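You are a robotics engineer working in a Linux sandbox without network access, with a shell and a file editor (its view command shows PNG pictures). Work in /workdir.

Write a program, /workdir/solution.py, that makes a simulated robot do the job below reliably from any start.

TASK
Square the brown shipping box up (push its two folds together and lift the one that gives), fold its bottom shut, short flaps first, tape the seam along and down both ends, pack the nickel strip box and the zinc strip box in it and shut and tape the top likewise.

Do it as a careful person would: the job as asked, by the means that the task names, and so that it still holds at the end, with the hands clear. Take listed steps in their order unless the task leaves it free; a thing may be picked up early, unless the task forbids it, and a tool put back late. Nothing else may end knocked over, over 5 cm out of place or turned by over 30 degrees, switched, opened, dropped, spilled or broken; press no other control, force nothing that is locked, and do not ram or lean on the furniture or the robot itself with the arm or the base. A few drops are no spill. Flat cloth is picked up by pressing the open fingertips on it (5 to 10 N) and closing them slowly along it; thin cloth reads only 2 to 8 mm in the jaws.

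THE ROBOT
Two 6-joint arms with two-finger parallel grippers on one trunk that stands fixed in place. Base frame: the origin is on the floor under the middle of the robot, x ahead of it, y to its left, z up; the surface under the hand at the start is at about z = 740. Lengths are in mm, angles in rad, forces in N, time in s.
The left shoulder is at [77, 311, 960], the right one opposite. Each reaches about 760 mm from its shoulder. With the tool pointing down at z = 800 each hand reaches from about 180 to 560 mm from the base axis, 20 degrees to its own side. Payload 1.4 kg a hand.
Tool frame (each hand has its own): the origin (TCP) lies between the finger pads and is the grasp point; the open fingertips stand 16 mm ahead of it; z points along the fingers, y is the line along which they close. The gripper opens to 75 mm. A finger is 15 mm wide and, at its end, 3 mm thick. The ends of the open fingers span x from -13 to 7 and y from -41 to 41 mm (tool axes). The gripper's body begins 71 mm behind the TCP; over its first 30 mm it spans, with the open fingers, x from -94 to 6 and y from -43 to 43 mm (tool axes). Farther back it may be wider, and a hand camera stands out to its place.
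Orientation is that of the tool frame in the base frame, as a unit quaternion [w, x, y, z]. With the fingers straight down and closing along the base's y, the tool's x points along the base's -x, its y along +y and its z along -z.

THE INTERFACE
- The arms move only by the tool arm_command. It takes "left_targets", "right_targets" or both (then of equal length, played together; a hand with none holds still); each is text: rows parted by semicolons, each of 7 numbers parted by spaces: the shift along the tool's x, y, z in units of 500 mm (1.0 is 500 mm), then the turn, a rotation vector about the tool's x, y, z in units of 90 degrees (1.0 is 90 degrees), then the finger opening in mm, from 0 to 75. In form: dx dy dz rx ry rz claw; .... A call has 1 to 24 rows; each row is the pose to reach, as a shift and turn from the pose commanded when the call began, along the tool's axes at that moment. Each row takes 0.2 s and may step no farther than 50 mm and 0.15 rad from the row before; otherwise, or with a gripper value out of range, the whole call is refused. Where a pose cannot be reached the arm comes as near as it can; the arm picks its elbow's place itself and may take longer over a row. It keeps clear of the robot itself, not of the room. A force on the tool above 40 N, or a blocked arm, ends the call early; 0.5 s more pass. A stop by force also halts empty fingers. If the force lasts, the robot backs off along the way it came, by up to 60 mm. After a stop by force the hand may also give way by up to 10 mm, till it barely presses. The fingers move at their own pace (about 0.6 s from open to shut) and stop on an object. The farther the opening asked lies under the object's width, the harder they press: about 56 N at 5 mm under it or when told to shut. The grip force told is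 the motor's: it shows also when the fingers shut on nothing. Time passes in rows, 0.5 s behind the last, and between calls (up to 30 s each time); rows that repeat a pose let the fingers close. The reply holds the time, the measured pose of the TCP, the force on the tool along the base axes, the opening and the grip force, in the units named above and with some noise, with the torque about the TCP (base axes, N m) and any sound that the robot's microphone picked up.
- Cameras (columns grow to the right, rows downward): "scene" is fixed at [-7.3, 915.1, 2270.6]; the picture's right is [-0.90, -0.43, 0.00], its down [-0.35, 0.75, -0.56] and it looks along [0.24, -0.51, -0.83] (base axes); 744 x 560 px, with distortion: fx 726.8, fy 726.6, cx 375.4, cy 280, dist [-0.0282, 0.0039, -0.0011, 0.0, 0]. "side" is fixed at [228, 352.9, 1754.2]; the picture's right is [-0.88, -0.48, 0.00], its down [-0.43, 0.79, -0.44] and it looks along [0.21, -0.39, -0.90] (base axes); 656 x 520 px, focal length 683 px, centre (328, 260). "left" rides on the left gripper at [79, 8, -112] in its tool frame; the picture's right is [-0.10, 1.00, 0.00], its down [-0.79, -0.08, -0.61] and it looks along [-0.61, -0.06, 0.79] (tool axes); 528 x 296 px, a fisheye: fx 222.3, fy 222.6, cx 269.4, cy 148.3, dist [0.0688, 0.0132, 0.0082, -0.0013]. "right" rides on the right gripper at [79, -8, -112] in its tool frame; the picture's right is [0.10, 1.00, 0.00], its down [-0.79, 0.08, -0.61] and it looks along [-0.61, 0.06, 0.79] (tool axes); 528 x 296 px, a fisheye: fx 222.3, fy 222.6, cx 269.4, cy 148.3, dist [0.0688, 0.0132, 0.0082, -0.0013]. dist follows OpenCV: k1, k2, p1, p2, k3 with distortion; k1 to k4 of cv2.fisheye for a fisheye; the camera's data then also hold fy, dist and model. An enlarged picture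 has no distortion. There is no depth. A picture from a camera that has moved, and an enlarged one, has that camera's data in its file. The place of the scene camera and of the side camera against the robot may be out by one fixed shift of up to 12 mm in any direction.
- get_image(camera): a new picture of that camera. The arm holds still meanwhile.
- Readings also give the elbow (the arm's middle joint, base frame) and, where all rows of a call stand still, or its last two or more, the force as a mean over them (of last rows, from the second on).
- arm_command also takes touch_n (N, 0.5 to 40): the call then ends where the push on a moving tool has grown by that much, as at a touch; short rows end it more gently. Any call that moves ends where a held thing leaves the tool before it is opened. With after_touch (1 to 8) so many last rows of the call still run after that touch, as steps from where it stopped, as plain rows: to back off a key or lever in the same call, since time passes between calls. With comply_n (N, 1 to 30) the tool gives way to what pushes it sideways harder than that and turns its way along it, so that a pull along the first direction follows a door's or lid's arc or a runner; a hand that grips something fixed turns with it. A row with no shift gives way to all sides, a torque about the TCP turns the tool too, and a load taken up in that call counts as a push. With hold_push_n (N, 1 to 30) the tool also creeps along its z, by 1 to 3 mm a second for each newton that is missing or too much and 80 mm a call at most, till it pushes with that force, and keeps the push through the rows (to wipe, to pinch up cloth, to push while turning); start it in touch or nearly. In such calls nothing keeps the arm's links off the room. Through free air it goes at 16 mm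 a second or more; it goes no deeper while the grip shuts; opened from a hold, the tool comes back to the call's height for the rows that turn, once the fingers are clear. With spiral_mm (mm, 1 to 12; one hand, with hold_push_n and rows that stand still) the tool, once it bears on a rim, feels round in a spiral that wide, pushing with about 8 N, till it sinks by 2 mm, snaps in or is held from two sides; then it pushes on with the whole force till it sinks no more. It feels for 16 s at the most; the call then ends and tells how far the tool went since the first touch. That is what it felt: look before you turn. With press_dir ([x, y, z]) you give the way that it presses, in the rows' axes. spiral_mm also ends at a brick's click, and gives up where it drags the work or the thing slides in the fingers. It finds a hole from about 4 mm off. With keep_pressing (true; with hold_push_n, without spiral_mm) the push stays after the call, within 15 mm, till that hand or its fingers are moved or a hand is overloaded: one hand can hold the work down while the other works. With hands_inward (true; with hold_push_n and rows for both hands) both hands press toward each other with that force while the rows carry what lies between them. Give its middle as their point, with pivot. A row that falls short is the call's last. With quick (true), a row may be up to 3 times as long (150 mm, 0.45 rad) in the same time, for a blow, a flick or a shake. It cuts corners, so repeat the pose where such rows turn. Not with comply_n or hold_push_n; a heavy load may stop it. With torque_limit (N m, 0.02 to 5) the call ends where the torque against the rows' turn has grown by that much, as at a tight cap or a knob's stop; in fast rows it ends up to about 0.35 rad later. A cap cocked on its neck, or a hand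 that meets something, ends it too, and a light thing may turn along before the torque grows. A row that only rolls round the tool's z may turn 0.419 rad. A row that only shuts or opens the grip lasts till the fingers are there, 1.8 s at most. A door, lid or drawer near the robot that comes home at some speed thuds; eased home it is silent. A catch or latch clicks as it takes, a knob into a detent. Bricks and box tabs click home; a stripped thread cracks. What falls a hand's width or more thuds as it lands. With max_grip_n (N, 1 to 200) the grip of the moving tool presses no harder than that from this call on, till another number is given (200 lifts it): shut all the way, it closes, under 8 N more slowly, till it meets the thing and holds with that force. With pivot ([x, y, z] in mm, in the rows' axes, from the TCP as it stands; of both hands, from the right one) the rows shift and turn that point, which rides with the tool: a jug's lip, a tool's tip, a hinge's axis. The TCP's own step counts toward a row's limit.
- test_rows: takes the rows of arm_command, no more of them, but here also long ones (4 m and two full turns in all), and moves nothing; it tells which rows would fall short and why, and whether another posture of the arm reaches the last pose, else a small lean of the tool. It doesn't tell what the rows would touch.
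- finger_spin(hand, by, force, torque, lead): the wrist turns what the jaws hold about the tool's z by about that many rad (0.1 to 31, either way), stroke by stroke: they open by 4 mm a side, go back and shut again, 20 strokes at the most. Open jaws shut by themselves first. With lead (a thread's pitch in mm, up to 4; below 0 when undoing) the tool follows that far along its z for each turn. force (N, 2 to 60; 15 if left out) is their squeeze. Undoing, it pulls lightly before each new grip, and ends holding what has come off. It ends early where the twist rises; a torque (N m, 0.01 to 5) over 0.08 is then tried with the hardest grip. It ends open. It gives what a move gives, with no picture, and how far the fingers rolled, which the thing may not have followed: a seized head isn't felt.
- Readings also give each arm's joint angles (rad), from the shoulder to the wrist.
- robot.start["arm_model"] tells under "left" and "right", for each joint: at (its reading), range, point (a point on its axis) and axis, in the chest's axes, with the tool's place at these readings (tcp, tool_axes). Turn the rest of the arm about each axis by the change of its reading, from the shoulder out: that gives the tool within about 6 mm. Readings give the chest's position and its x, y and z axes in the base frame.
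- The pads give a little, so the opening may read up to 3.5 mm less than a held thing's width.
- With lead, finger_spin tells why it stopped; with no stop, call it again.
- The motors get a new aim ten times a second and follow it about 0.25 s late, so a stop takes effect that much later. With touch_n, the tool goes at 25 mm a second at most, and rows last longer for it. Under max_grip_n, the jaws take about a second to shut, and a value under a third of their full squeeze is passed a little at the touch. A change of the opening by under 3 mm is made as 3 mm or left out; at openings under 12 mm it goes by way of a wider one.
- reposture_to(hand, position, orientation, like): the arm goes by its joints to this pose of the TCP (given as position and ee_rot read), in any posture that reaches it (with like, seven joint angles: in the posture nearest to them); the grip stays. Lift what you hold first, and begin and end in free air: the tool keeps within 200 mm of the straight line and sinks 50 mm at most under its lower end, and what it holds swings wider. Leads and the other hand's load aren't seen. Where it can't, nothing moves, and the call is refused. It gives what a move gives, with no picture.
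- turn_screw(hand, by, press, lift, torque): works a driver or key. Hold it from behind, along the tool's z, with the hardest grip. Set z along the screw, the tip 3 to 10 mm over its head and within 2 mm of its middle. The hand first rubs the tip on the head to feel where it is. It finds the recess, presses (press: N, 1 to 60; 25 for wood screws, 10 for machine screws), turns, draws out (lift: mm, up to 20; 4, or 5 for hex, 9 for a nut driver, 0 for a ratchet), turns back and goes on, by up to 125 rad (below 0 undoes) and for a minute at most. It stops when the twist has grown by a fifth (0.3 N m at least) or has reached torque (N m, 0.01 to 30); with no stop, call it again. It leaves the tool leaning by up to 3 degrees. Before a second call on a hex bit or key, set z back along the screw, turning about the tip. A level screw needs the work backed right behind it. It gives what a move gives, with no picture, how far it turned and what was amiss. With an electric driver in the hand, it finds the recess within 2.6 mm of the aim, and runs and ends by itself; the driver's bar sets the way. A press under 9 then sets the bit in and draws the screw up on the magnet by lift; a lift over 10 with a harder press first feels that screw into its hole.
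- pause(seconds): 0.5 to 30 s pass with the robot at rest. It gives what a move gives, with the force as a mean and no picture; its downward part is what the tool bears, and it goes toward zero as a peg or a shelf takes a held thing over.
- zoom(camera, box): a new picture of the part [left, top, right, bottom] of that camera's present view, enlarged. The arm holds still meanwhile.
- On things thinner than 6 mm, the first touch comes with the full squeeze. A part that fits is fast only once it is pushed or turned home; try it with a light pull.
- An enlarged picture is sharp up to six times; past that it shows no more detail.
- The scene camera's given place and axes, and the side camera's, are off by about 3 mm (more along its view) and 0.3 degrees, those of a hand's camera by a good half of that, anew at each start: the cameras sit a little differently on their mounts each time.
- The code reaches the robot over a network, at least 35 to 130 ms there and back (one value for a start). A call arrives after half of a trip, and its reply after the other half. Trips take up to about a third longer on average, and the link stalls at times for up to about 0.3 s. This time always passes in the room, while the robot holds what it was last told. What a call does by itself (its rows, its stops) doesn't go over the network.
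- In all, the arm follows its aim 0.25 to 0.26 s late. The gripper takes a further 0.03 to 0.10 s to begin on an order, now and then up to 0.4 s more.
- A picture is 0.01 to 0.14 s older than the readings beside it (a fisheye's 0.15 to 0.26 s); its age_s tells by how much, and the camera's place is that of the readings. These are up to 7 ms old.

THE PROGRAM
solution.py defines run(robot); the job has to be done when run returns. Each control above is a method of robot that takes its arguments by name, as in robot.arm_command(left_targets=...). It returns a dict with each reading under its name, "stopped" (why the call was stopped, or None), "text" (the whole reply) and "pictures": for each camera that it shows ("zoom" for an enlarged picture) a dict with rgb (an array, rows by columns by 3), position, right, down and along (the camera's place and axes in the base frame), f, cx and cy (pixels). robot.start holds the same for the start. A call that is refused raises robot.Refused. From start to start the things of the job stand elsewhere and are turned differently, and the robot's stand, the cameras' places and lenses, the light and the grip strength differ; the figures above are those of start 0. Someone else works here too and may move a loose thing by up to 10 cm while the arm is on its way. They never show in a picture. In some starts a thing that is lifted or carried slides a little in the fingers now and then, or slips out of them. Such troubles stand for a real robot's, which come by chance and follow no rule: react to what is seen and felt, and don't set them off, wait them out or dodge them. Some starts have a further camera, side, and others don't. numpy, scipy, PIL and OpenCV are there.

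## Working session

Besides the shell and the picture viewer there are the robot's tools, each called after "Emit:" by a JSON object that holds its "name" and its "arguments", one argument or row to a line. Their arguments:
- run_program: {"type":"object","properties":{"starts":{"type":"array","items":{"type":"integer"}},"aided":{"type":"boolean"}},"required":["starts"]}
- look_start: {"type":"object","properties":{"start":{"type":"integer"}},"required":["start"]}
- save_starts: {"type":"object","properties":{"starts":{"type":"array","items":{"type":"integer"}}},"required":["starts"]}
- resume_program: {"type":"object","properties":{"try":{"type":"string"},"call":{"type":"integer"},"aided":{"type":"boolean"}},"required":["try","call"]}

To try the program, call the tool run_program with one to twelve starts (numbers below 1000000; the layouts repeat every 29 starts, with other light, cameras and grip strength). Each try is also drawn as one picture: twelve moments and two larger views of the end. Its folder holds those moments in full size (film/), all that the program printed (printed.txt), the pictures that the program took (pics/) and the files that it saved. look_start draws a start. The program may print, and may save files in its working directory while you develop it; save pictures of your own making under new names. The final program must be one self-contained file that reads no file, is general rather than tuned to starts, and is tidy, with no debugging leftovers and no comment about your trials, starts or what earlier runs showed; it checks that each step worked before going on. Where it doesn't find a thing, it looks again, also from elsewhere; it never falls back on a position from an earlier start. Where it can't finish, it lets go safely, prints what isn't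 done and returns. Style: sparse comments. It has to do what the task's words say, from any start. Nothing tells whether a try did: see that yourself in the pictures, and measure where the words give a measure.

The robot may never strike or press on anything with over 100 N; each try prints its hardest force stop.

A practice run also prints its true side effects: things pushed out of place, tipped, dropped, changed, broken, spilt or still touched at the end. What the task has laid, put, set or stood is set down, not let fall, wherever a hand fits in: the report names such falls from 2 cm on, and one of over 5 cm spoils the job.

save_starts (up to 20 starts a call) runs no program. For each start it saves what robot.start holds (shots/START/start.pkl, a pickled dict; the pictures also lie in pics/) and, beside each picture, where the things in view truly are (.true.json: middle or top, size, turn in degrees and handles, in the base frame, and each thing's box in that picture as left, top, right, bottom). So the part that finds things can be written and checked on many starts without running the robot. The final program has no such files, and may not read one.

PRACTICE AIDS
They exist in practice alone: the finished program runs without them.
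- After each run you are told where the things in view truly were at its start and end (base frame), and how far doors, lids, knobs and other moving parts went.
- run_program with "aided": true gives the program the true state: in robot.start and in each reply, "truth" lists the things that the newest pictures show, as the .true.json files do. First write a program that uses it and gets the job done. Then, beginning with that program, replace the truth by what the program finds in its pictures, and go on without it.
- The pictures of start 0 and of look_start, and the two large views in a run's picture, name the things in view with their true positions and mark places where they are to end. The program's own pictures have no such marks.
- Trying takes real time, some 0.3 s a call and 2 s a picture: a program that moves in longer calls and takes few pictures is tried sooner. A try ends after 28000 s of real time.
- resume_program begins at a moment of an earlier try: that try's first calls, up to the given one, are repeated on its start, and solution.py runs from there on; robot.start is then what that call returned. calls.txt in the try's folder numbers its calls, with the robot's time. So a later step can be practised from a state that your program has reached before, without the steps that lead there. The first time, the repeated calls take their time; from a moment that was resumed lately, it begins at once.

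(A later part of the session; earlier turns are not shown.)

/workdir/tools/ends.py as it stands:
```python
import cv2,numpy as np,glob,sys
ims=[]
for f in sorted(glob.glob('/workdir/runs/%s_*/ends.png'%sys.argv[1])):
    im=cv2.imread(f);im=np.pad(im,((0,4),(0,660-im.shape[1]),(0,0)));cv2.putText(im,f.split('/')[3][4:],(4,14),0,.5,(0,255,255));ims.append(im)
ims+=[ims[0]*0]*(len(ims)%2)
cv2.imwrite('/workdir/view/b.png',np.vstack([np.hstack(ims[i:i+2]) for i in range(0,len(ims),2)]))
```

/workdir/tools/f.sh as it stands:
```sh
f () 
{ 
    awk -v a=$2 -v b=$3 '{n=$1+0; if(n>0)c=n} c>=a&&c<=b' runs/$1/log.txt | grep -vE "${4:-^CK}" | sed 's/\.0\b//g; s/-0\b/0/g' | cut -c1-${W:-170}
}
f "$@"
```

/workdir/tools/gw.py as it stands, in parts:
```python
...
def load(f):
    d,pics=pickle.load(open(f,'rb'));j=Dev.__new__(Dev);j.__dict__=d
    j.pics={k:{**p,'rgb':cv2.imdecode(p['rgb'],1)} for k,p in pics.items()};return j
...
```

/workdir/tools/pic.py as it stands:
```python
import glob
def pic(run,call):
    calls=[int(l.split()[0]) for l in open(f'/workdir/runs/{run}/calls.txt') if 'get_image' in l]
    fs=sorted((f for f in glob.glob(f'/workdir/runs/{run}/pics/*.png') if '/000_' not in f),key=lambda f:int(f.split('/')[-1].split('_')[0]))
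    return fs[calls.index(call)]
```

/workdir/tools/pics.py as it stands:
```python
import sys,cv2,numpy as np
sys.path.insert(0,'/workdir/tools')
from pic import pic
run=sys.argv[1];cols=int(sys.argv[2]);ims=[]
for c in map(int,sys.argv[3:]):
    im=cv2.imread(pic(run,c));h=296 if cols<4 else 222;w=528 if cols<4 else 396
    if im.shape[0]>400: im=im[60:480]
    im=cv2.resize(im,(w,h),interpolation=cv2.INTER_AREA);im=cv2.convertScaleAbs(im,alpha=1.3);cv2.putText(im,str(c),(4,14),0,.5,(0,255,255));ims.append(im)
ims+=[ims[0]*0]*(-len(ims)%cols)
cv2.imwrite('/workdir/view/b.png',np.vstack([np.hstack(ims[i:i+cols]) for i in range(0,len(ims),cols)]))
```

View /workdir/view/b.png

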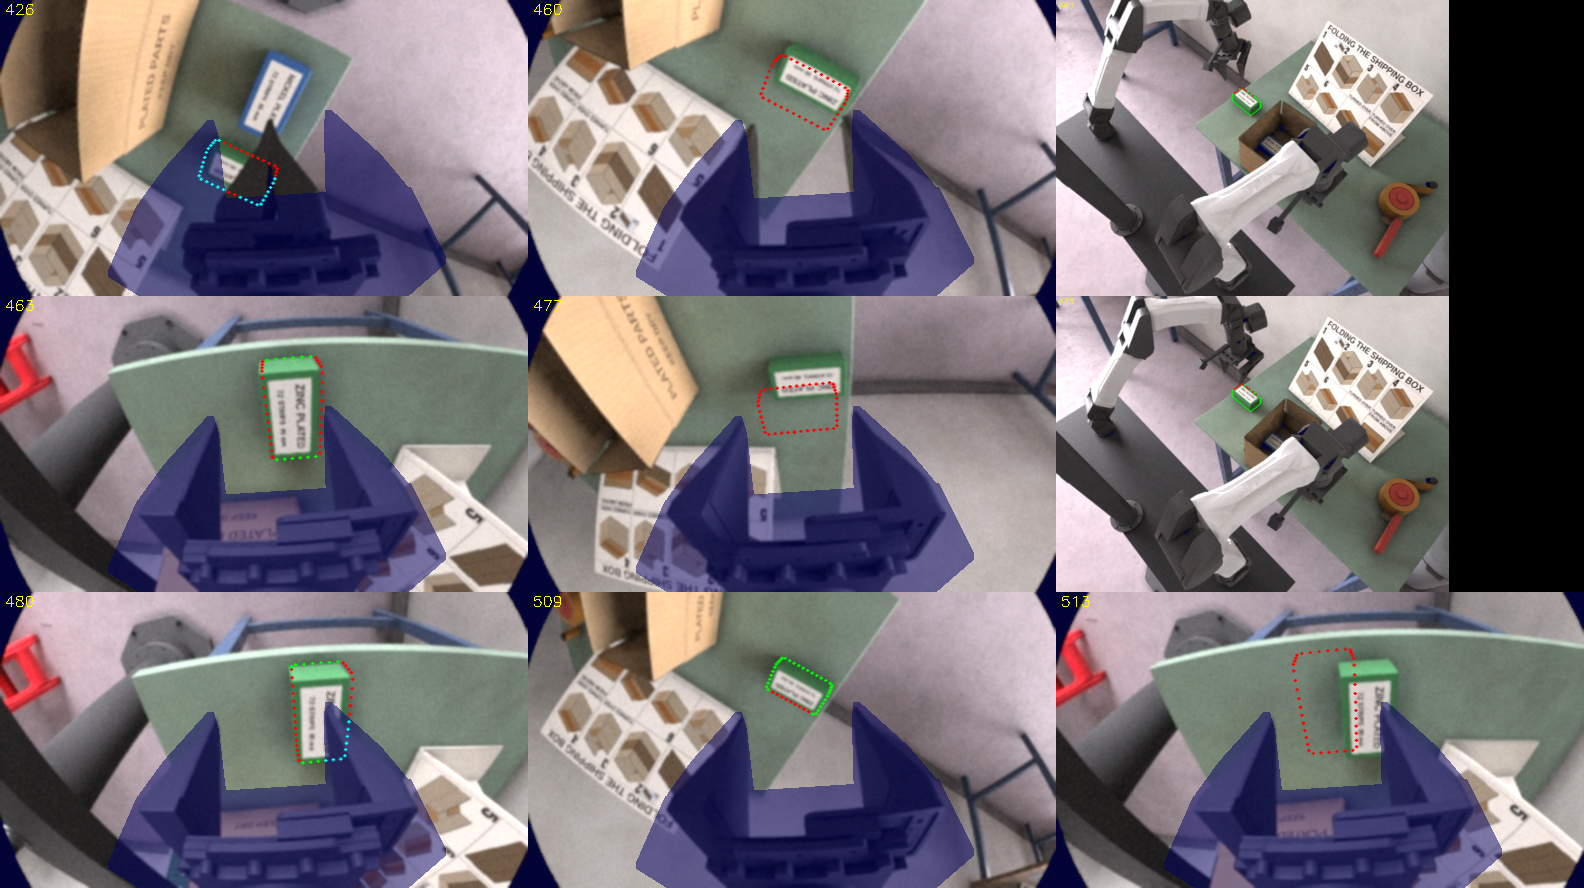

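```bash
cd /workdir; for s in 146 150 152 163 174 177 180 183 186 189 192; do echo "== $s"; grep -A14 "STEP pack" runs/117_start$s/log.txt | grep -E "pack [nz]|down|contents [nz][a-z]* [1-9]|slack|\*\*" | cut -c1-130; done | head -90; python3 tools/ends.py 117 | head -30
```

```text
== 146
471 pack nickel [(9.6,7.9,19.5,27.5,139.1,138.6,160.2,141.4) 38.1] (-0.0,1.0,0.0)
488 down (-1.3,2.2,8.2) (0.5,-0.5,0.0)
500 contents nickel 175
500 pack zinc [(9.0,29.7,53.0,64.4,124.8,118.3,111.0,111.0) 39.9] (0.0,1.0,0.0)
521 down (-2.9,1.6,9.4) (0.8,-0.4,0.0)
533 contents nickel 167
533 contents zinc 53
== 150
430 pack nickel [(6.4,8.4,20.6,29.2,148.9,156.2,168.6,152.9) 38.5] (0.0,1.0,0.0)
448 down (-0.9,6.0,11.7) (0.4,-0.1,0.0)
460 contents nickel 65
460 pack zinc [(14.2,37.8,53.4,62.0,131.0,129.8,123.1,123.1) 40.0] (0.0,1.0,0.0)
473 **  stopped in row 7 (left hand): the held thing left the tool; the commanded pose is now the measured one
485 contents nickel 48
485 pack zinc [(14.4,38.1,53.7,62.3,131.4,128.9,122.2,122.2) 40.0] (0.0,1.0,0.0)
501 down (-0.9,2.4,3.0) (0.4,-0.1,0.0)
534 contents nickel 59
534 contents zinc 52
== 152
424 pack nickel [(8.3,8.5,9.5,-0.8,158.8,162.7,147.5,108.6) 33.3] (0.0,1.0,0.0)
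432 **  stopped in row 5 (left hand): the held thing left the tool; the commanded pose is now the measured one
444 pack nickel [(8.9,9.2,6.4,-0.1,159.4,163.4,142.5,110.6) 33.3] (0.0,1.0,0.0)
  ! slack -1 left (417,-58,798) (49,76,25,79,90,-43)
  ! slack -1 left (417,-58,798) (49,76,25,79,90,-43)
461 down (-3.2,9.2,8.4) (0.2,-0.1,0.0)
473 contents nickel 61
473 pack zinc [(6.8,13.0,28.2,36.5,121.4,134.9,135.2,135.2) 39.2] (0.0,1.0,0.0)
491 down (-6.1,2.7,11.9) (0.7,-0.1,0.0)
503 contents nickel 47
503 contents zinc 59
== 163
423 pack nickel [(7.7,11.0,26.1,34.3,134.9,141.0,170.6,158.6) 38.9] (0.0,1.0,0.0)
442 down (-1.0,1.0,8.3) (0.4,-0.4,0.0)
454 contents nickel 52
454 pack zinc [(8.1,35.5,58.7,71.1,123.6,118.4,111.1,111.1) 40.0] (0.0,1.0,0.0)
472 down (-4.7,0.7,14.2) (0.9,-0.0,0.0)
484 contents nickel 50
484 contents zinc 62
== 174
484 pack nickel [(9.4,8.9,9.2,-5.5,163.7,171.4,150.9,106.2) 32.4] (0.0,1.0,0.0)
  ! slack -4 left (421,-62,798) (50,77,24,79,90,-43)
  ! slack -4 left (421,-62,798) (50,77,24,79,90,-43)
  ! slack -3 left (421,-62,773) (50,80,24,76,90,-43)
501 down (1.9,-3.8,7.6) (0.8,-1.1,0.0)
  ! slack -3 left (421,-62,773) (50,80,24,76,90,-43)
  ! slack -3 left (421,-62,773) (50,80,24,76,90,-43)
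513 contents nickel 61
513 pack zinc [(7.5,8.6,23.3,31.1,131.4,137.4,138.7,138.7) 38.9] (0.0,1.0,0.0)
  ! slack -1 left (427,-54,994) (34,57,24,89,68,62)
532 down (-3.0,0.2,9.0) (0.6,0.1,0.0)
544 contents nickel 47
544 contents zinc 50
== 177
435 pack nickel [(9.5,6.4,7.4,4.7,151.4,148.8,142.3,117.3) 34.1] (0.0,1.0,0.0)
453 down (-2.9,8.0,6.7) (0.3,0.0,0.0)
465 contents nickel 48
465 pack zinc [(8.7,16.5,31.8,40.1,119.3,131.0,124.4,124.4) 39.2] (0.0,1.0,0.0)
483 down (-1.6,1.7,10.2) (0.1,-0.4,0.0)
495 contents nickel 46
495 contents zinc 50
== 180
422 pack nickel [(6.7,6.6,7.3,-7.0,155.3,158.2,141.3,97.7) 32.4] (0.0,1.0,0.0)
  ! slack -1 left (405,-48,1018) (49,50,24,87,91,-43)
  ! slack -1 left (411,-55,947) (49,57,24,87,91,-44)
  ! slack -1 left (430,-21,963) (45,56,25,87,91,-39)
441 down (-0.3,0.7,5.8) (0.7,-0.1,0.0)
453 pack nickel [(6.5,6.4,7.1,-7.2,152.1,157.2,139.1,94.0) 32.4] (0.1,1.0,0.0)
  ! slack -1 left (396,-56,1018) (51,50,24,87,91,-43)
  ! slack -5 left (407,-67,798) (50,77,24,80,90,-43)
  ! slack -5 left (407,-67,798) (50,77,24,80,90,-43)
  ! slack -3 left (407,-67,773) (50,80,24,77,90,-43)
471 down (1.4,-3.5,11.3) (1.0,-0.8,0.0)
  ! slack -3 left (407,-67,773) (50,80,24,77,90,-43)
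483 contents nickel 68
483 pack zinc [(8.7,7.0,22.2,30.5,123.3,123.5,120.7,120.7) 38.5] (0.0,1.0,0.0)
501 down (-2.0,1.6,10.1) (0.4,-0.3,0.0)
513 contents nickel 63
513 contents zinc 54
== 183
658 pack nickel [(8.9,9.2,6.2,6.9,148.9,152.9,138.8,119.0) 34.9] (0.0,1.0,0.0)
675 down (-1.6,8.7,7.3) (-0.3,-0.2,0.0)
687 contents nickel 62
687 pack zinc [(9.1,18.8,35.6,43.6,124.3,125.3,118.4,118.4) 39.2] (0.0,1.0,0.0)
706 down (-3.1,0.2,7.8) (0.7,-0.1,0.0)
718 contents nickel 56
718 contents zinc 53
== 186
419 pack nickel [(6.8,7.0,7.6,8.2,145.8,149.3,139.7,119.0) 35.7] (0.0,1.0,0.0)
435 down (-6.5,-1.5,5.0) (0.3,-0.3,0.0)
```

```bash
cd /workdir; grep -B7 -A3 "blocked" runs/117_start186/log.txt | grep -v "^CK" | cut -c1-190 | head -70; grep -E "^(64[0-2]|74[1-3]|82[4-6]) " runs/117_start186/dev.txt
```

```text
616 shut (-1.5,21.2,-0.3) (-4.6,-16.5,-0.6)
619 held (-71.6,-12.1,-2.7)
622 gun (486.7,-391.9,6.0) 1.00 116
625 gun (490.0,-390.5,6.1) 1.00 115
626 at gun (-0.1,-1.3,0.4)
640   hover -12.0 -0.84 0.51 (132.2,-0.9,-33.0)
641   hover -6.0 -1.00 -0.40 (125.1,1.5,-39.0)
642 **  stopped in row 2 (left hand): the arm was blocked (hand on something outside); the commanded pose is now the measured one
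  ! slack -4 right (565,-69,1030) (5,63,24,89,28,82)
643 TROUBLE a move was stopped: stopped in row 2 (left hand): the arm was blocked (hand on something outside); the commanded pose is now the measured one
Beginning anew: a move was stopped: stopped in row 2 (left hand): the arm was blocked (hand on something outside); the commanded pose is now the measured one.
  ! slack -8 right (577,-70,1088) (5,58,24,82,25,82)
  ! slack -1 right (560,-90,1106) (4,55,26,81,25,81)
651 down (8.1,-4.2,6.1) (0.9,0.1,0.0)
--
719   hover 9.1 1.41 -2.05 (123.0,1.7,-54.1)
720   hover 3.6 1.66 -1.67 (128.5,-0.6,-48.6)
723 land -167.7 (107.1,6.6,-43.9) -1.67 1.51 true(116,4,-44) err(-9,3,-0) raw(-1,3,4) box(-1,0,-0) seen 1.0 (0,1,0,-0) sight 1.0 63 rip
732 -167/7 -163/3 -163/3 -161/2 -161/3 -159/2 P2/2.4 true(117,2,-34) err(-9,-1,-2) raw(-6,0,2) box(-3,0,-0) seen 1.0 (0,0,0,1) sight 1.0 63
735 rolled 9 2 -141.1 true(117,-0,-17) err(-10,2,-2) raw(-7,3,2) box(-3,0,-0) seen 1.0 (0,0,0,1) sight 1.0 63
741   hover 3.5 0.24 -3.9 (89.5,-4.8,31.1)
742   hover 0.38 0.27 -2.62 (86.4,-2.1,28.4)
743 **  stopped in row 2 (left hand): the arm was blocked (hand on something outside); the commanded pose is now the measured one
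744 ** snap 
744 TROUBLE a move was stopped: stopped in row 2 (left hand): the arm was blocked (hand on something outside); the commanded pose is now the measured one
Beginning anew: a move was stopped: stopped in row 2 (left hand): the arm was blocked (hand on something outside); the commanded pose is now the measured one.
751 down (4.5,-2.8,5.3) (0.3,0.2,0.0)
763 box top (443.1,-109.4,9.4,89.8,56.2,62.6,87.1,60.5) 0.84 284
--
801   hover 6.3 2.25 -6.0 (126.1,2.6,-51.3)
802   hover -1.83 2.13 -5.2 (137.5,-1.4,-43.2)
805 land -167.7 (106.9,5.8,-33.2) -5.2 0.03 true(117,2,-29) err(-10,3,-5) raw(-2,4,-1) box(-2,0,-0) seen 1.0 (1,1,1,0) sight 1.0 68 rip
814 -156/6 -156/2 -154/2 -153/1 -150/1 -148/1 P1/2.2 true(117,-1,-20) err(-11,2,-5) raw(-8,2,0) box(-2,-0,0) seen 1.0 (-0,2,0,1) sight 1.0 80
816 rolled 8 1 -134.7 true(117,-1,-8) err(-10,2,-4) raw(-7,2,1) box(-2,-0,0) seen 1.0 (-0,2,0,1) sight 1.0 80
822   hover 1.27 0.09 -3.7 (87.3,-6.7,27.8)
823   hover 0.32 0.11 -2.34 (86.3,-2.3,28.7)
826 ** rip stopped in row 3 (left hand): the arm was blocked (hand on something outside); the commanded pose is now the measured one
827 ** snap 
827 TROUBLE a move was stopped: stopped in row 3 (left hand): the arm was blocked (hand on something outside); the commanded pose is now the measured one
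Beginning anew: a move was stopped: stopped in row 3 (left hand): the arm was blocked (hand on something outside); the commanded pose is now the measured one.
834 down (8.9,-3.2,6.4) (0.8,-0.1,0.0)
846 box top (442.5,-107.1,8.2,89.7,84.7,84.4,84.7,83.8) 0.93 314
640 left 94 16.8 (-31,46,-76) (-0.5,4.5,2.7,10.0,4.6,-2.3) (40,42,105,-14,58,65) step 0 2 
641 left 94 16.8 (-31,45,-76) (-0.5,4.4,2.7,10.0,4.8,-2.3) (40,42,105,-14,58,65) step 1 2 
642 right 52 6.2 (-9,1,52) (-0.2,-4.0,-0.3,3.0,-6.1,0.0) (5,56,54,63,27,83) step 16 2 
642 left 100 18.4 (-27,51,-82) (-0.9,4.5,2.6,11.1,6.5,-2.9) (40,42,105,-15,58,65) step 5 2 STOP
741 left 95 16.7 (-33,45,-76) (-0.4,4.4,2.8,10.0,4.7,-2.6) (39,43,102,-11,57,63) step 0 3 
742 left 95 16.7 (-33,45,-77) (-0.4,4.4,2.8,9.9,4.8,-2.6) (39,43,102,-11,57,63) step 1 2 
743 right 11 3.7 (-3,6,8) (0.7,-0.6,1.1,-3.1,-2.6,0.4) (3,32,79,54,24,80) step 26 2 
743 left 99 17.8 (-33,48,-81) (-0.5,4.4,2.9,11.0,5.4,-3.1) (39,43,102,-12,57,64) step 0 2 STOP
824 left 94 16.7 (-33,44,-76) (-0.3,4.4,2.8,9.9,4.9,-2.6) (39,43,103,-11,57,63) step 0 2 
825 left 94 16.7 (-34,44,-76) (-0.3,4.3,2.8,10.0,4.7,-2.6) (39,43,103,-11,57,63) step 1 3 
826 right 18 2.8 (1,2,-18) (0.4,1.4,0.7,-0.3,1.8,0.6) (4,30,83,47,25,83) step 18 3 
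826 left 98 17.7 (-35,46,-80) (-0.2,4.5,2.8,10.9,5.2,-3.0) (39,43,103,-12,56,63) step 1 3 STOP
```

```bash
cd /workdir; cat src/i_tape.py; for d in runs/117_start*; do echo -n "$d "; awk '$2=="left" && $3>80 {print $3}' $d/dev.txt | sort -n | awk '{a[NR]=$1} END{print NR, a[int(NR/2)], a[int(NR*.9)], a[NR]}'; done; grep -E "nickel|zinc" runs/117_start146/log.txt | tail -12; ls runs/117_start146 | grep -v -E "^(ck|fit)"
```

```text
# ---------------------------------------------------------------- taping

PRESS, HOLD = 7.5, 13  # on the gun's roller, and on the flaps beside it


class Taper:
    """One pass of the gun: up the far wall, along the seam and down the near wall."""

    def __init__(self, job):
        self.job, self.height = job, RIM[job.up]
        self.offset, self.side, self.touching = np.zeros(3), 0, False

    def roller(self):
        arm = self.job.right
        return to_local(self.job.places["box"], arm.point(roller_in(arm.grip)), self.height) - self.offset

    def at(self, way, out=0, press=0, **options):
        return taping(self.job.right.grip, way, out, **options).but(force=press * track(way)[1])

    def on_box(self, goal):
        def freedom(goal):
            q, slack = self.job.right.solve(goal)
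            return min(3.5 * slack, self.job.right.fold(q), 28)

        turned = [goal.but(self.offset + self.side * Y, R=goal.R @ Ry(-angle)) for angle in np.arange(0, 7, 0.25)]
        return max(framed(self.job.places["box"], turned, self.height), key=freedom)

    def go(self, *goals, **options):
        """Moves the gun, while the left fingertip holds the box against its push."""
        left, right = self.job.both
        goals = [self.on_box(goal) for goal in goals]
        self.job.move({right: goals, left: [left.goal.but(force=-goal.force * (0.6, 0.6, 0) - HOLD * Z) for goal in goals]}, **options)

    def look(self, closely=True):
        """Follows the gun in the jaws, the box on the table and the hand's place over the box."""
        job, arm = self.job, self.job.right
        job.watch_grip(closely)
        job.watch_box()
        x, wrist = job.places["box"], arm.point(vec(-44, 0, -150))
        box = placed(box_shape(job.up, x), np.eye(3), -wrist)
        fit = Fit(lambda d: placed(box, rot(rad(d[3:])), wrist + d[:3]), np.zeros(6), (6, 6, 6, 1.5, 1.5, 1.5),
                  [job.look_near(arm)], "card", reaches=(16, 12, 8, 6, 4, 3, 3), spacing=5)
        if fit.score > 0.7 and fit.matched > 35:
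            self.offset = Rz(-x[2]) @ (fit.x[:3] + cross(rad(fit.x[3:]), arm.point(roller_in(arm.grip)) - wrist))
            self.offset[1] *= 0.9 if job.up == "bottom" else 0.35  # the low box shows few edges
        job.sight = fit.score, fit.matched, self.offset
        job.offset = self.offset

    def land(self, way):
        """Brings the roller over a place on its track, against the pull of the tape, and presses it on."""
        def step(out, press, direction):
            self.go(self.at(way, out).but(force=press * normal + pull * direction), step=10)
            return way - way_of(self.roller())

        self.look()
        _, normal, tangent = track(way)
        pull, self.touching = 0, True
        for i in range(6):
            short = step(8, 0, tangent - 0.4 * normal)
            pull = np.clip(pull + 0.07 * short, -1, 4)
            self.side -= 0.6 * np.clip(self.roller()[1], -12, 12)
            self.job.log("  hover", short, pull, self.side, self.roller())
            if i and short < 5:
                break
        for press in (2, 4.5, PRESS):
            pull = np.clip(pull + 0.07 * np.clip(step(0, press, tangent), -10, 10), -1, 4)
        self.job.log("land", way, self.roller(), self.side, pull, self.job.probe(self.height), self.job.sounds[-8:])

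    def roll(self, stop):
        """Rolls on in short steps, pressing and steering; tells whether tape was heard to come off the roll."""
        job, arm = self.job, self.job.right
        on, normal, tangent = track(stop)
        pull, steer, rips = 0.8, 0, job.sounds.count("rip")
        for i in range(100):
            if i % 6 == 5 or abs(self.roller()[1]) > 8:
                self.look(closely=False)
            self.offset = self.offset + 0.6 * normal * ((self.roller() - on) @ normal)
            p = self.roller()
            way = stop + (p - on) @ tangent
            if abs(self.offset @ normal) > 27 or abs(p[1]) > 20:
                raise Trouble("the roller has left the seam")
            if way >= stop or pull > 3 and way > CORNER + 22:
                job.log("rolled", i, job.sounds.count("rip") - rips, way, job.probe(self.height))
                self.go(self.at(way, 2), hold=0)
                return job.sounds.count("rip") > rips
            self.side, steer = np.clip(self.side - 0.2 * p[1], -10, 10), 0.7 * steer + 0.3 * np.clip(0.7 * p[1], -4, 4)
            here, ahead = (self.at(w, steer=steer).but(force=PRESS * normal + pull * tangent) for w in (way, way + 4))
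            arm.goal = self.on_box(here)
            arm.q = arm.solve(arm.goal)[0]
            self.go(ahead, hold=0)
            moved = (self.roller() - p) @ tangent
            pull = np.clip(pull + np.clip((4 - moved) * (0.1 if moved < 4 else 0.2), -2, 0.4), -0.5, 5)
            job.trace(i, way, p[1], job.sounds.count("rip"), pull, self.height, True)
        raise Trouble("the roller does not move on")

    def cut(self, way, slope=40):
        """Tips the gun onto its blade; tells whether the tape was heard to part."""
        self.job.sounds = ""
        for slope in np.arange(slope, slope + 30, 4):
            self.go(self.at(way, 0, 4, slope=slope))
            if "snap" in self.job.sounds:
                self.job.log("cut", slope)
                return True
        return False

    def run(self):
        """Tells whether the tape went all the way in one piece."""
        job, at, go = self.job, self.at, self.go
        job.travel(job.right, self.on_box(at(-CORNER, 25).but(40 * Z)), hold=2)
        self.look()
        go(at(-CORNER, 15), at(FIRST, 11), step=12, hold=2)
        job.sounds = ""
        self.land(FIRST)
        if not self.roll(-CORNER - 16) and "rip" not in job.sounds:
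            raise Trouble("the tape does not stick to the box")
        job.sounds = ""
        go(*(at(way, 15) for way in (-CORNER, -112, -99, -86)), step=10, hold=2)
        self.land(-86)
        aside = [holding(-70, -9, 0), holding(-70, 0, 25), holding(-50, 50, 25), holding(0, 50, 15), holding(0, 50, 0, HOLD)]
        job.move({job.left: framed(job.places["box"], aside, self.height)}, step=15)
        if not self.roll(82):
            raise Trouble("no tape comes off the roll")
        go(*(at(way, 9) for way in (90, 99, 112, CORNER, CORNER + 15)), step=10, hold=2)
        self.offset[1] *= 0.3
        self.land(CORNER + 15)
        whole = "snap" not in job.sounds
        whole &= self.roll(LAST)
        self.cut(LAST)
        self.touching = False
        go(at(LAST, 12, slope=52), at(CORNER, 15, slope=55), at(CORNER, 0, slope=55).but(70 * Z), step=12)
        return whole

    def give_up(self):
        """Takes the gun off the box from where it is."""
        arm = self.job.right
        if holds(arm, "gun") and self.touching:
            normal = Rz(self.job.places["box"][2]) @ track(way_of(self.roller()))[1]
            arm.resync()
            self.job.move({arm: [arm.goal.but(-15 * normal), arm.goal.but(-15 * normal + 70 * Z)]}, step=12)


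runs/117_start141 91 94 96 96
runs/117_start146 236 90 94 95
runs/117_start150 199 94 100 100
runs/117_start152 199 90 94 96
runs/117_start163 190 88 95 95
runs/117_start174 206 87 94 95
runs/117_start177 225 90 95 96
runs/117_start180 199 92 98 99
runs/117_start183 244 88 93 95
runs/117_start186 245 90 95 100
runs/117_start189 184 88 95 96
runs/117_start192 194 85 95 96
474 take nickel 180 [0 -30 0] 25.8 45
476 nickel (253.4,244.7,90.1) 1.00 74
477 at nickel (1.3,7.2,-1.2)
500 contents nickel 175
500 contents zinc 0
500 pack zinc [(9.0,29.7,53.0,64.4,124.8,118.3,111.0,111.0) 39.9] (0.0,1.0,0.0)
504 zinc (532.5,221.0,90.8) 1.00 74
504 take zinc 0 [0 -30 0] 45.8 45
507 zinc (532.5,218.3,91.0) 0.87 65
508 at zinc (-3.4,0.4,0.1)
533 contents nickel 167
533 contents zinc 53
calls.txt
dev.txt
ends.png
film
film.png
log.txt
pics
printed.txt
solution.py
```

```bash
cd /workdir; tools/f.sh 117_start146 471 500 | cut -c1-150; python3 - <<'E'
calls=[int(x.split()[0]) for x in open('/workdir/runs/117_start146/calls.txt') if 'get_image' in x];print([c for c in calls if 470<c<535])
E
python3 tools/pics.py 117_start146 3 476 482 483 484 500 533
```

```text
471 contents nickel 0
471 contents zinc 0
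471 pack nickel [(9.6,7.9,19.5,27.5,139.1,138.6,160.2,141.4) 38.1] (0,1,0)
474 nickel (252.7,244.2,90.5) 0.92 68
474 take nickel 180 [0 -30 0] 25.8 45
476 nickel (253.4,244.7,90.1) 1.00 74
477 at nickel (1.3,7.2,-1.2)
483 confirm (0.6,2.2,0.5) 0.95 [[96 104] [110 113] [11 11]]
488 down (-1.3,2.2,8.2) (0.5,0.5,0)
498 box top (359.3,-50.6,0.3,90.7,0.7,3.2,2.1,1) 0.90 190
     T front(359,22,788) yaw 0 tilt 90 shear 90 B 90/90/90/90 T 0/0/-1/0
498 STEP pack top
500 contents nickel 175
500 contents zinc 0
500 pack zinc [(9,29.7,53,64.4,124.8,118.3,111,111) 39.9] (0,1,0)
[471, 473, 474, 476, 481, 482, 483, 493, 495, 498, 500, 503, 504, 507, 514, 515, 516, 526, 528, 531, 533]Traceback (most recent call last):
  File "/workdir/tools/pics.py", line 6, in <module>
    im=cv2.imread(pic(run,c));h=296 if cols<4 else 222;w=528 if cols<4 else 396
                  ~~~^^^^^^^
  File "/workdir/tools/pic.py", line 5, in pic
    return fs[calls.index(call)]
              ~~~~~~~~~~~^^^^^^
ValueError: 484 is not in list
```

View /workdir/view/b.png

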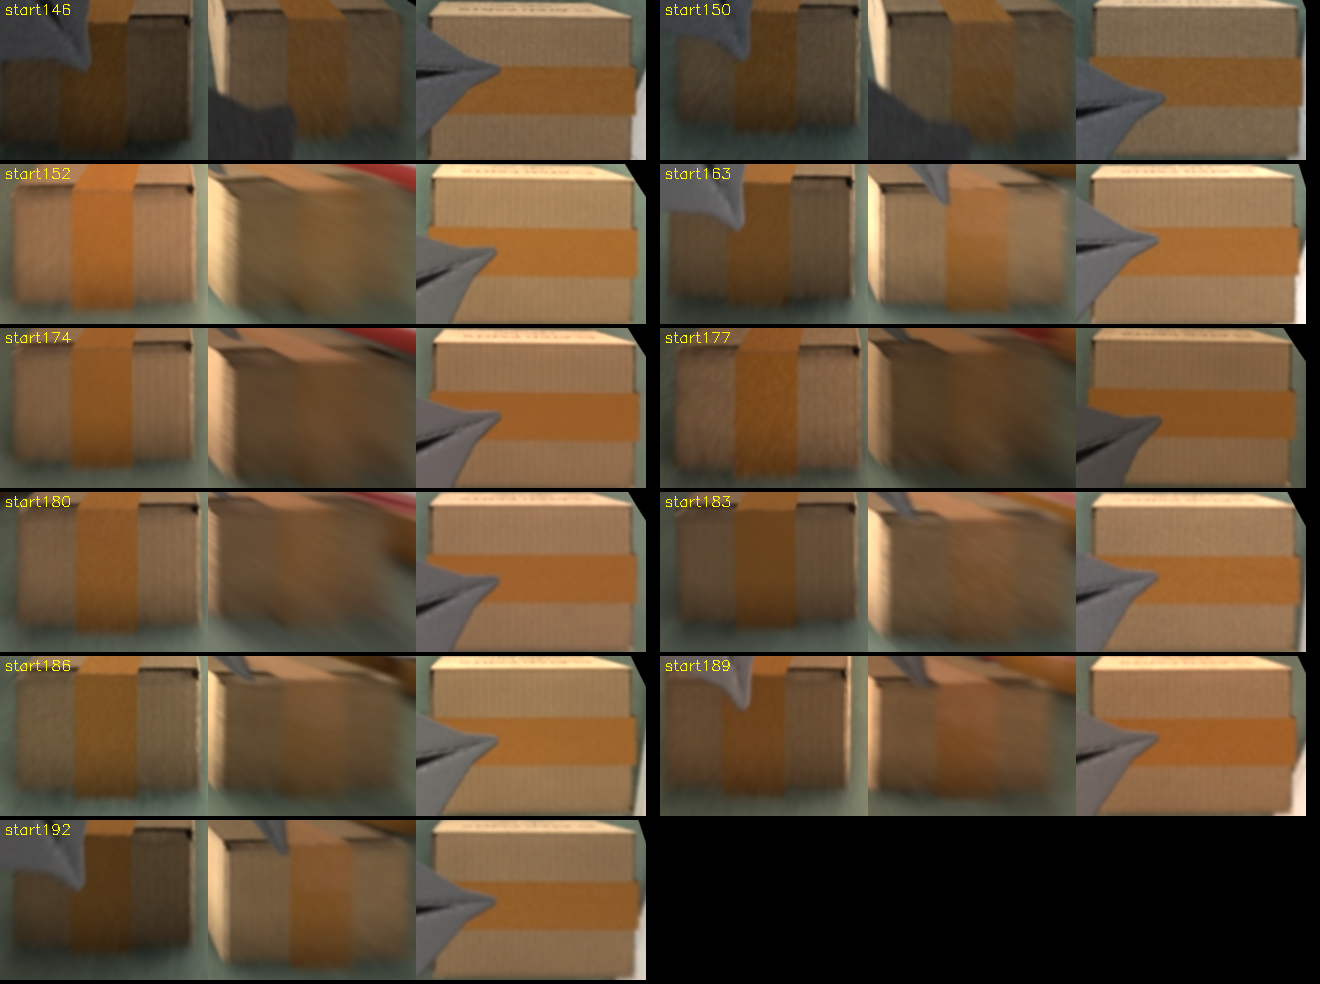

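```bash
cd /workdir; python3 tools/pics.py 117_start146 3 476 481 483 493 500 533
```

```text
(no output)
```

View /workdir/view/b.png

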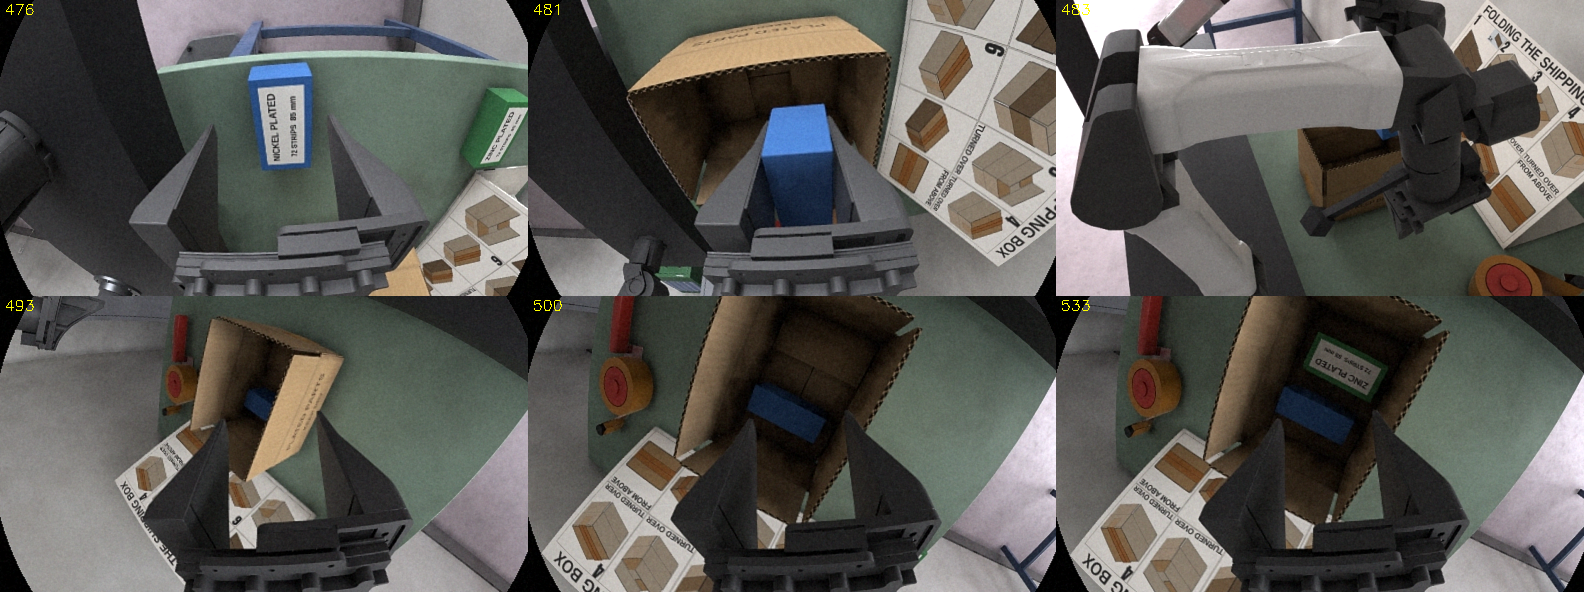

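```bash
cd /workdir; tools/f.sh 117_start186 419 475 | cut -c1-170; ls /tmp/sites_*.pkl | wc -l; python3 - <<'E'
import pickle,numpy as np
S=pickle.load(open('/workdir/dev/sites.pkl','rb'))
import glob,re
for s in range(29):
    d=S[s];f='/tmp/sites_%d.pkl'%s
    try: T=pickle.load(open(f,'rb'))
    except: T=None
    print(s,d['bounds'].ravel(),np.round(d['leaflet']),*( [np.round(T[k]).astype(int) for k in ('bottom','landing','top flaps')] if T else []))
E
```

```text
419 contents nickel 0
419 contents zinc 0
419 pack nickel [(6.8,7,7.6,8.2,145.8,149.3,139.7,119) 35.7] (0,1,0)
422 nickel (295.5,289.9,43) 0.76 116
425 nickel (295,289.8,43) 0.77 118
425 stow nickel (285,250,90) [208.2 183 60 65.5 65.5] [244.9 144.7 17 66.6 15.8]
425 take nickel 0 [0 0 0] 49.8 65.5
427 nickel (296.8,290.7,43.3) 0.96 72
428 at nickel (-5.8,-2,0.9)
435 down (-6.5,-1.5,5) (0.3,0.3,0)
441 nickel (280.8,246.3,90) 0.76 113
441 take nickel 0 [0 -30 0] 53.4 45
443 nickel (283.1,249.7,90.2) 0.80 60
444 **  stopped in row 6 (left hand): the force on the tool passed its limit at 40 N (the readings are from after the stop); the commanded pose is now the measured one
444 TROUBLE a move was stopped: stopped in row 6 (left hand): the force on the tool passed its limit at 40 N (the readings are from after the stop); the commanded pose is
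Beginning anew: a move was stopped: stopped in row 6 (left hand): the force on the tool passed its limit at 40 N (the readings are from after the stop); the commanded pos
454 box top (364.4,-69.3,-1.7,91.2,0.1,0.9,1.8,0.7) 0.97 305
     T front(365,3,787) yaw -2 tilt 90 shear 90 B 90/90/90/90 T 0/0/1/-1
454 STEP pack top
456 contents nickel 0
456 contents zinc 0
456 pack nickel [(7.3,7.5,8.2,8.8,146.5,150.1,140.6,119.8) 35.7] (0,1,0)
459 nickel (282.2,247.5,89.6) 0.77 114
459 take nickel 0 [0 -30 0] 54.9 45
461 nickel (283.2,249.3,90.3) 0.79 59
462 at nickel (-5.7,1.1,-1.9)
  ! slack -2 left (408,-52,1021) (48,51,24,84,91,-44)
470 confirm (0.6,0.8,0.1) 0.96 [[83 93] [97 97] [88 88]]
475 down (-4.6,5.8,8.9) (0.1,0.2,0)
29
0 [ 275 -595  895  260] [ 690. -105.   -8.] [ 421 -168   -3   24] [400 -84   0] [ 392 -101   88]
1 [ 160 -540  700  295] [555. -80.  -2.] [ 392 -121    5   26] [385 -61   0] [365  80  90]
2 [ 230 -555  835  300] [650. -85.   0.] [ 416 -176   -4   27] [385 -88   0] [365  80  90]
3 [ 220 -665  885  220] [637. -82.   0.] [ 421 -168   -3   24] [385 -84   0] [365 -80  90]
4 [ 160 -530  715  295] [ 565. -120.    0.] [ 397 -131    4   27] [385 -66   0] [365  80  90]
5 [ 225 -690  880  165] [ 577. -163.    5.] [ 401 -139    2   27] [385 -69   0] [365 -80  90]
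6 [ 275 -505  895  360] [695. -55.  -4.] [ 421 -168   -3   24] [400 -84   0] [ 392 -101   88]
7 [ 275 -595  895  260] [680. -50.  -8.] [ 419 -183   -5   27] [400 -92   0] [ 392 -101   88]
8 [ 155 -480  730  345] [568. -35.   0.] [ 399 -118    5   24] [385 -59   0] [365  80  90]
9 [ 220 -545  880  315] [615. -50.   0.] [ 421 -168   -3   24] [385 -84   0] [365  80  90]
10 [ 225 -570  890  315] [680. -85.   0.] [ 421 -168   -3   24] [385 -84   0] [365  80  90]
11 [ 220 -690  880  160] [ 655. -170.    8.] [ 421 -168   -3   24] [385 -84   0] [365 -80  90]
12 [ 175 -480  820  365] [618. -35.   0.] [ 421 -168   -3   24] [385 -84   0] [365  80  90]
13 [ 225 -590  845  310] [680. -80.   4.] [ 421 -168   -3   24] [385 -84   0] [365  80  90]
14 [ 225 -600  890  260] [615. -85.  10.] [ 421 -168   -3   24] [385 -84   0] [365  80  90]
15 [ 220 -650  750  215] [ 588. -132.  -15.] [ 407 -134    3   24] [385 -67   0] [365 -80  90]
16 [ 220 -705  885  165] [ 647. -172.   -2.] [ 421 -168   -3   24] [385 -84   0] [365 -80  90]
17 [ 225 -535  880  305] [ 620. -100.   10.] [ 421 -168   -3   24] [385 -84   0] [365  80  90]
18 [ 180 -560  740  295] [580. -45.  -4.] [ 401 -137    3   27] [385 -69   0] [365  80  90]
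19 [ 180 -595  830  260] [ 530. -115.    8.] [ 382 -149    0   21] [385 -74   0] [365  80  90]
20 [ 225 -645  880  215] [ 660. -225.   -2.] [ 421 -168   -3   24] [385 -84   0] [365 -80  90]
21 [ 230 -545  880  295] [ 655. -110.    2.] [ 421 -168   -3   24] [385 -84   0] [365  80  90]
22 [ 280 -585  895  260] [675. -25.  10.] [ 421 -168   -3   24] [405 -84   0] [ 398 -101   88]
23 [ 180 -590  825  245] [620.  -5.  -1.] [ 421 -168   -3   24] [385 -84   0] [365  80  90]
24 [ 275 -650  895  215] [ 720. -185.    0.] [ 421 -168   -3   24] [400 -84   0] [ 392 -101   88]
25 [ 320 -650  895  200] [ 663. -150.   -5.] [ 441 -180   -5   22] [445 -90   0] [445 -83  87]
26 [ 180 -600  830  260] [ 615. -130.    0.] [ 421 -168   -3   24] [385 -84   0] [365  80  90]
27 [ 180 -605  830  260] [605. -63.   1.] [ 421 -168   -3   24] [385 -84   0] [365  80  90]
28 [ 225 -655  885  200] [ 651. -210.   -2.] [ 421 -168   -3   24] [385 -84   0] [365 -80  90]
```

```bash
cd /workdir; cat tools/sub.py; grep -E "^44[34] " runs/117_start186/dev.txt; grep CK runs/117_start141/log.txt | tr '\n' ' '
```

```text
import glob
def sub(a,b,n=1):
    fs=[f for f in glob.glob('/workdir/src/*.py') if a in open(f).read()]
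    assert len(fs)==1,(a,fs)
    s=open(fs[0]).read();assert s.count(a)==n,(a,s.count(a));open(fs[0],'w').write(s.replace(a,b))
def redef(name,text):
    import re
    for f in glob.glob('/workdir/src/*.py'):
        s=open(f).read();m=re.search(r'^( *)def %s\(.*?(?=\n+\1(?:def |@)|\n\n\n\S|\n*\Z)'%name,s,re.S|re.M)
        if m:
            open(f,'w').write(s[:m.start()]+text.strip('\n')+s[m.end():]);return
    assert 0,name
444 left 31 1.7 (3,6,-30) (-0.8,6.1,2.1,-9.3,1.2,-1.3) (8,11,142,33,89,98) step 78 6 STOP
CK 42 CK 90 CK 121 CK 139 CK 157 CK 175 CK 191 CK 366 CK 415 CK 447 CK 464 CK 481 CK 514 CK 575 CK 615 CK 655 CK 696 CK 714 CK 731 CK 748 CK fail 
```

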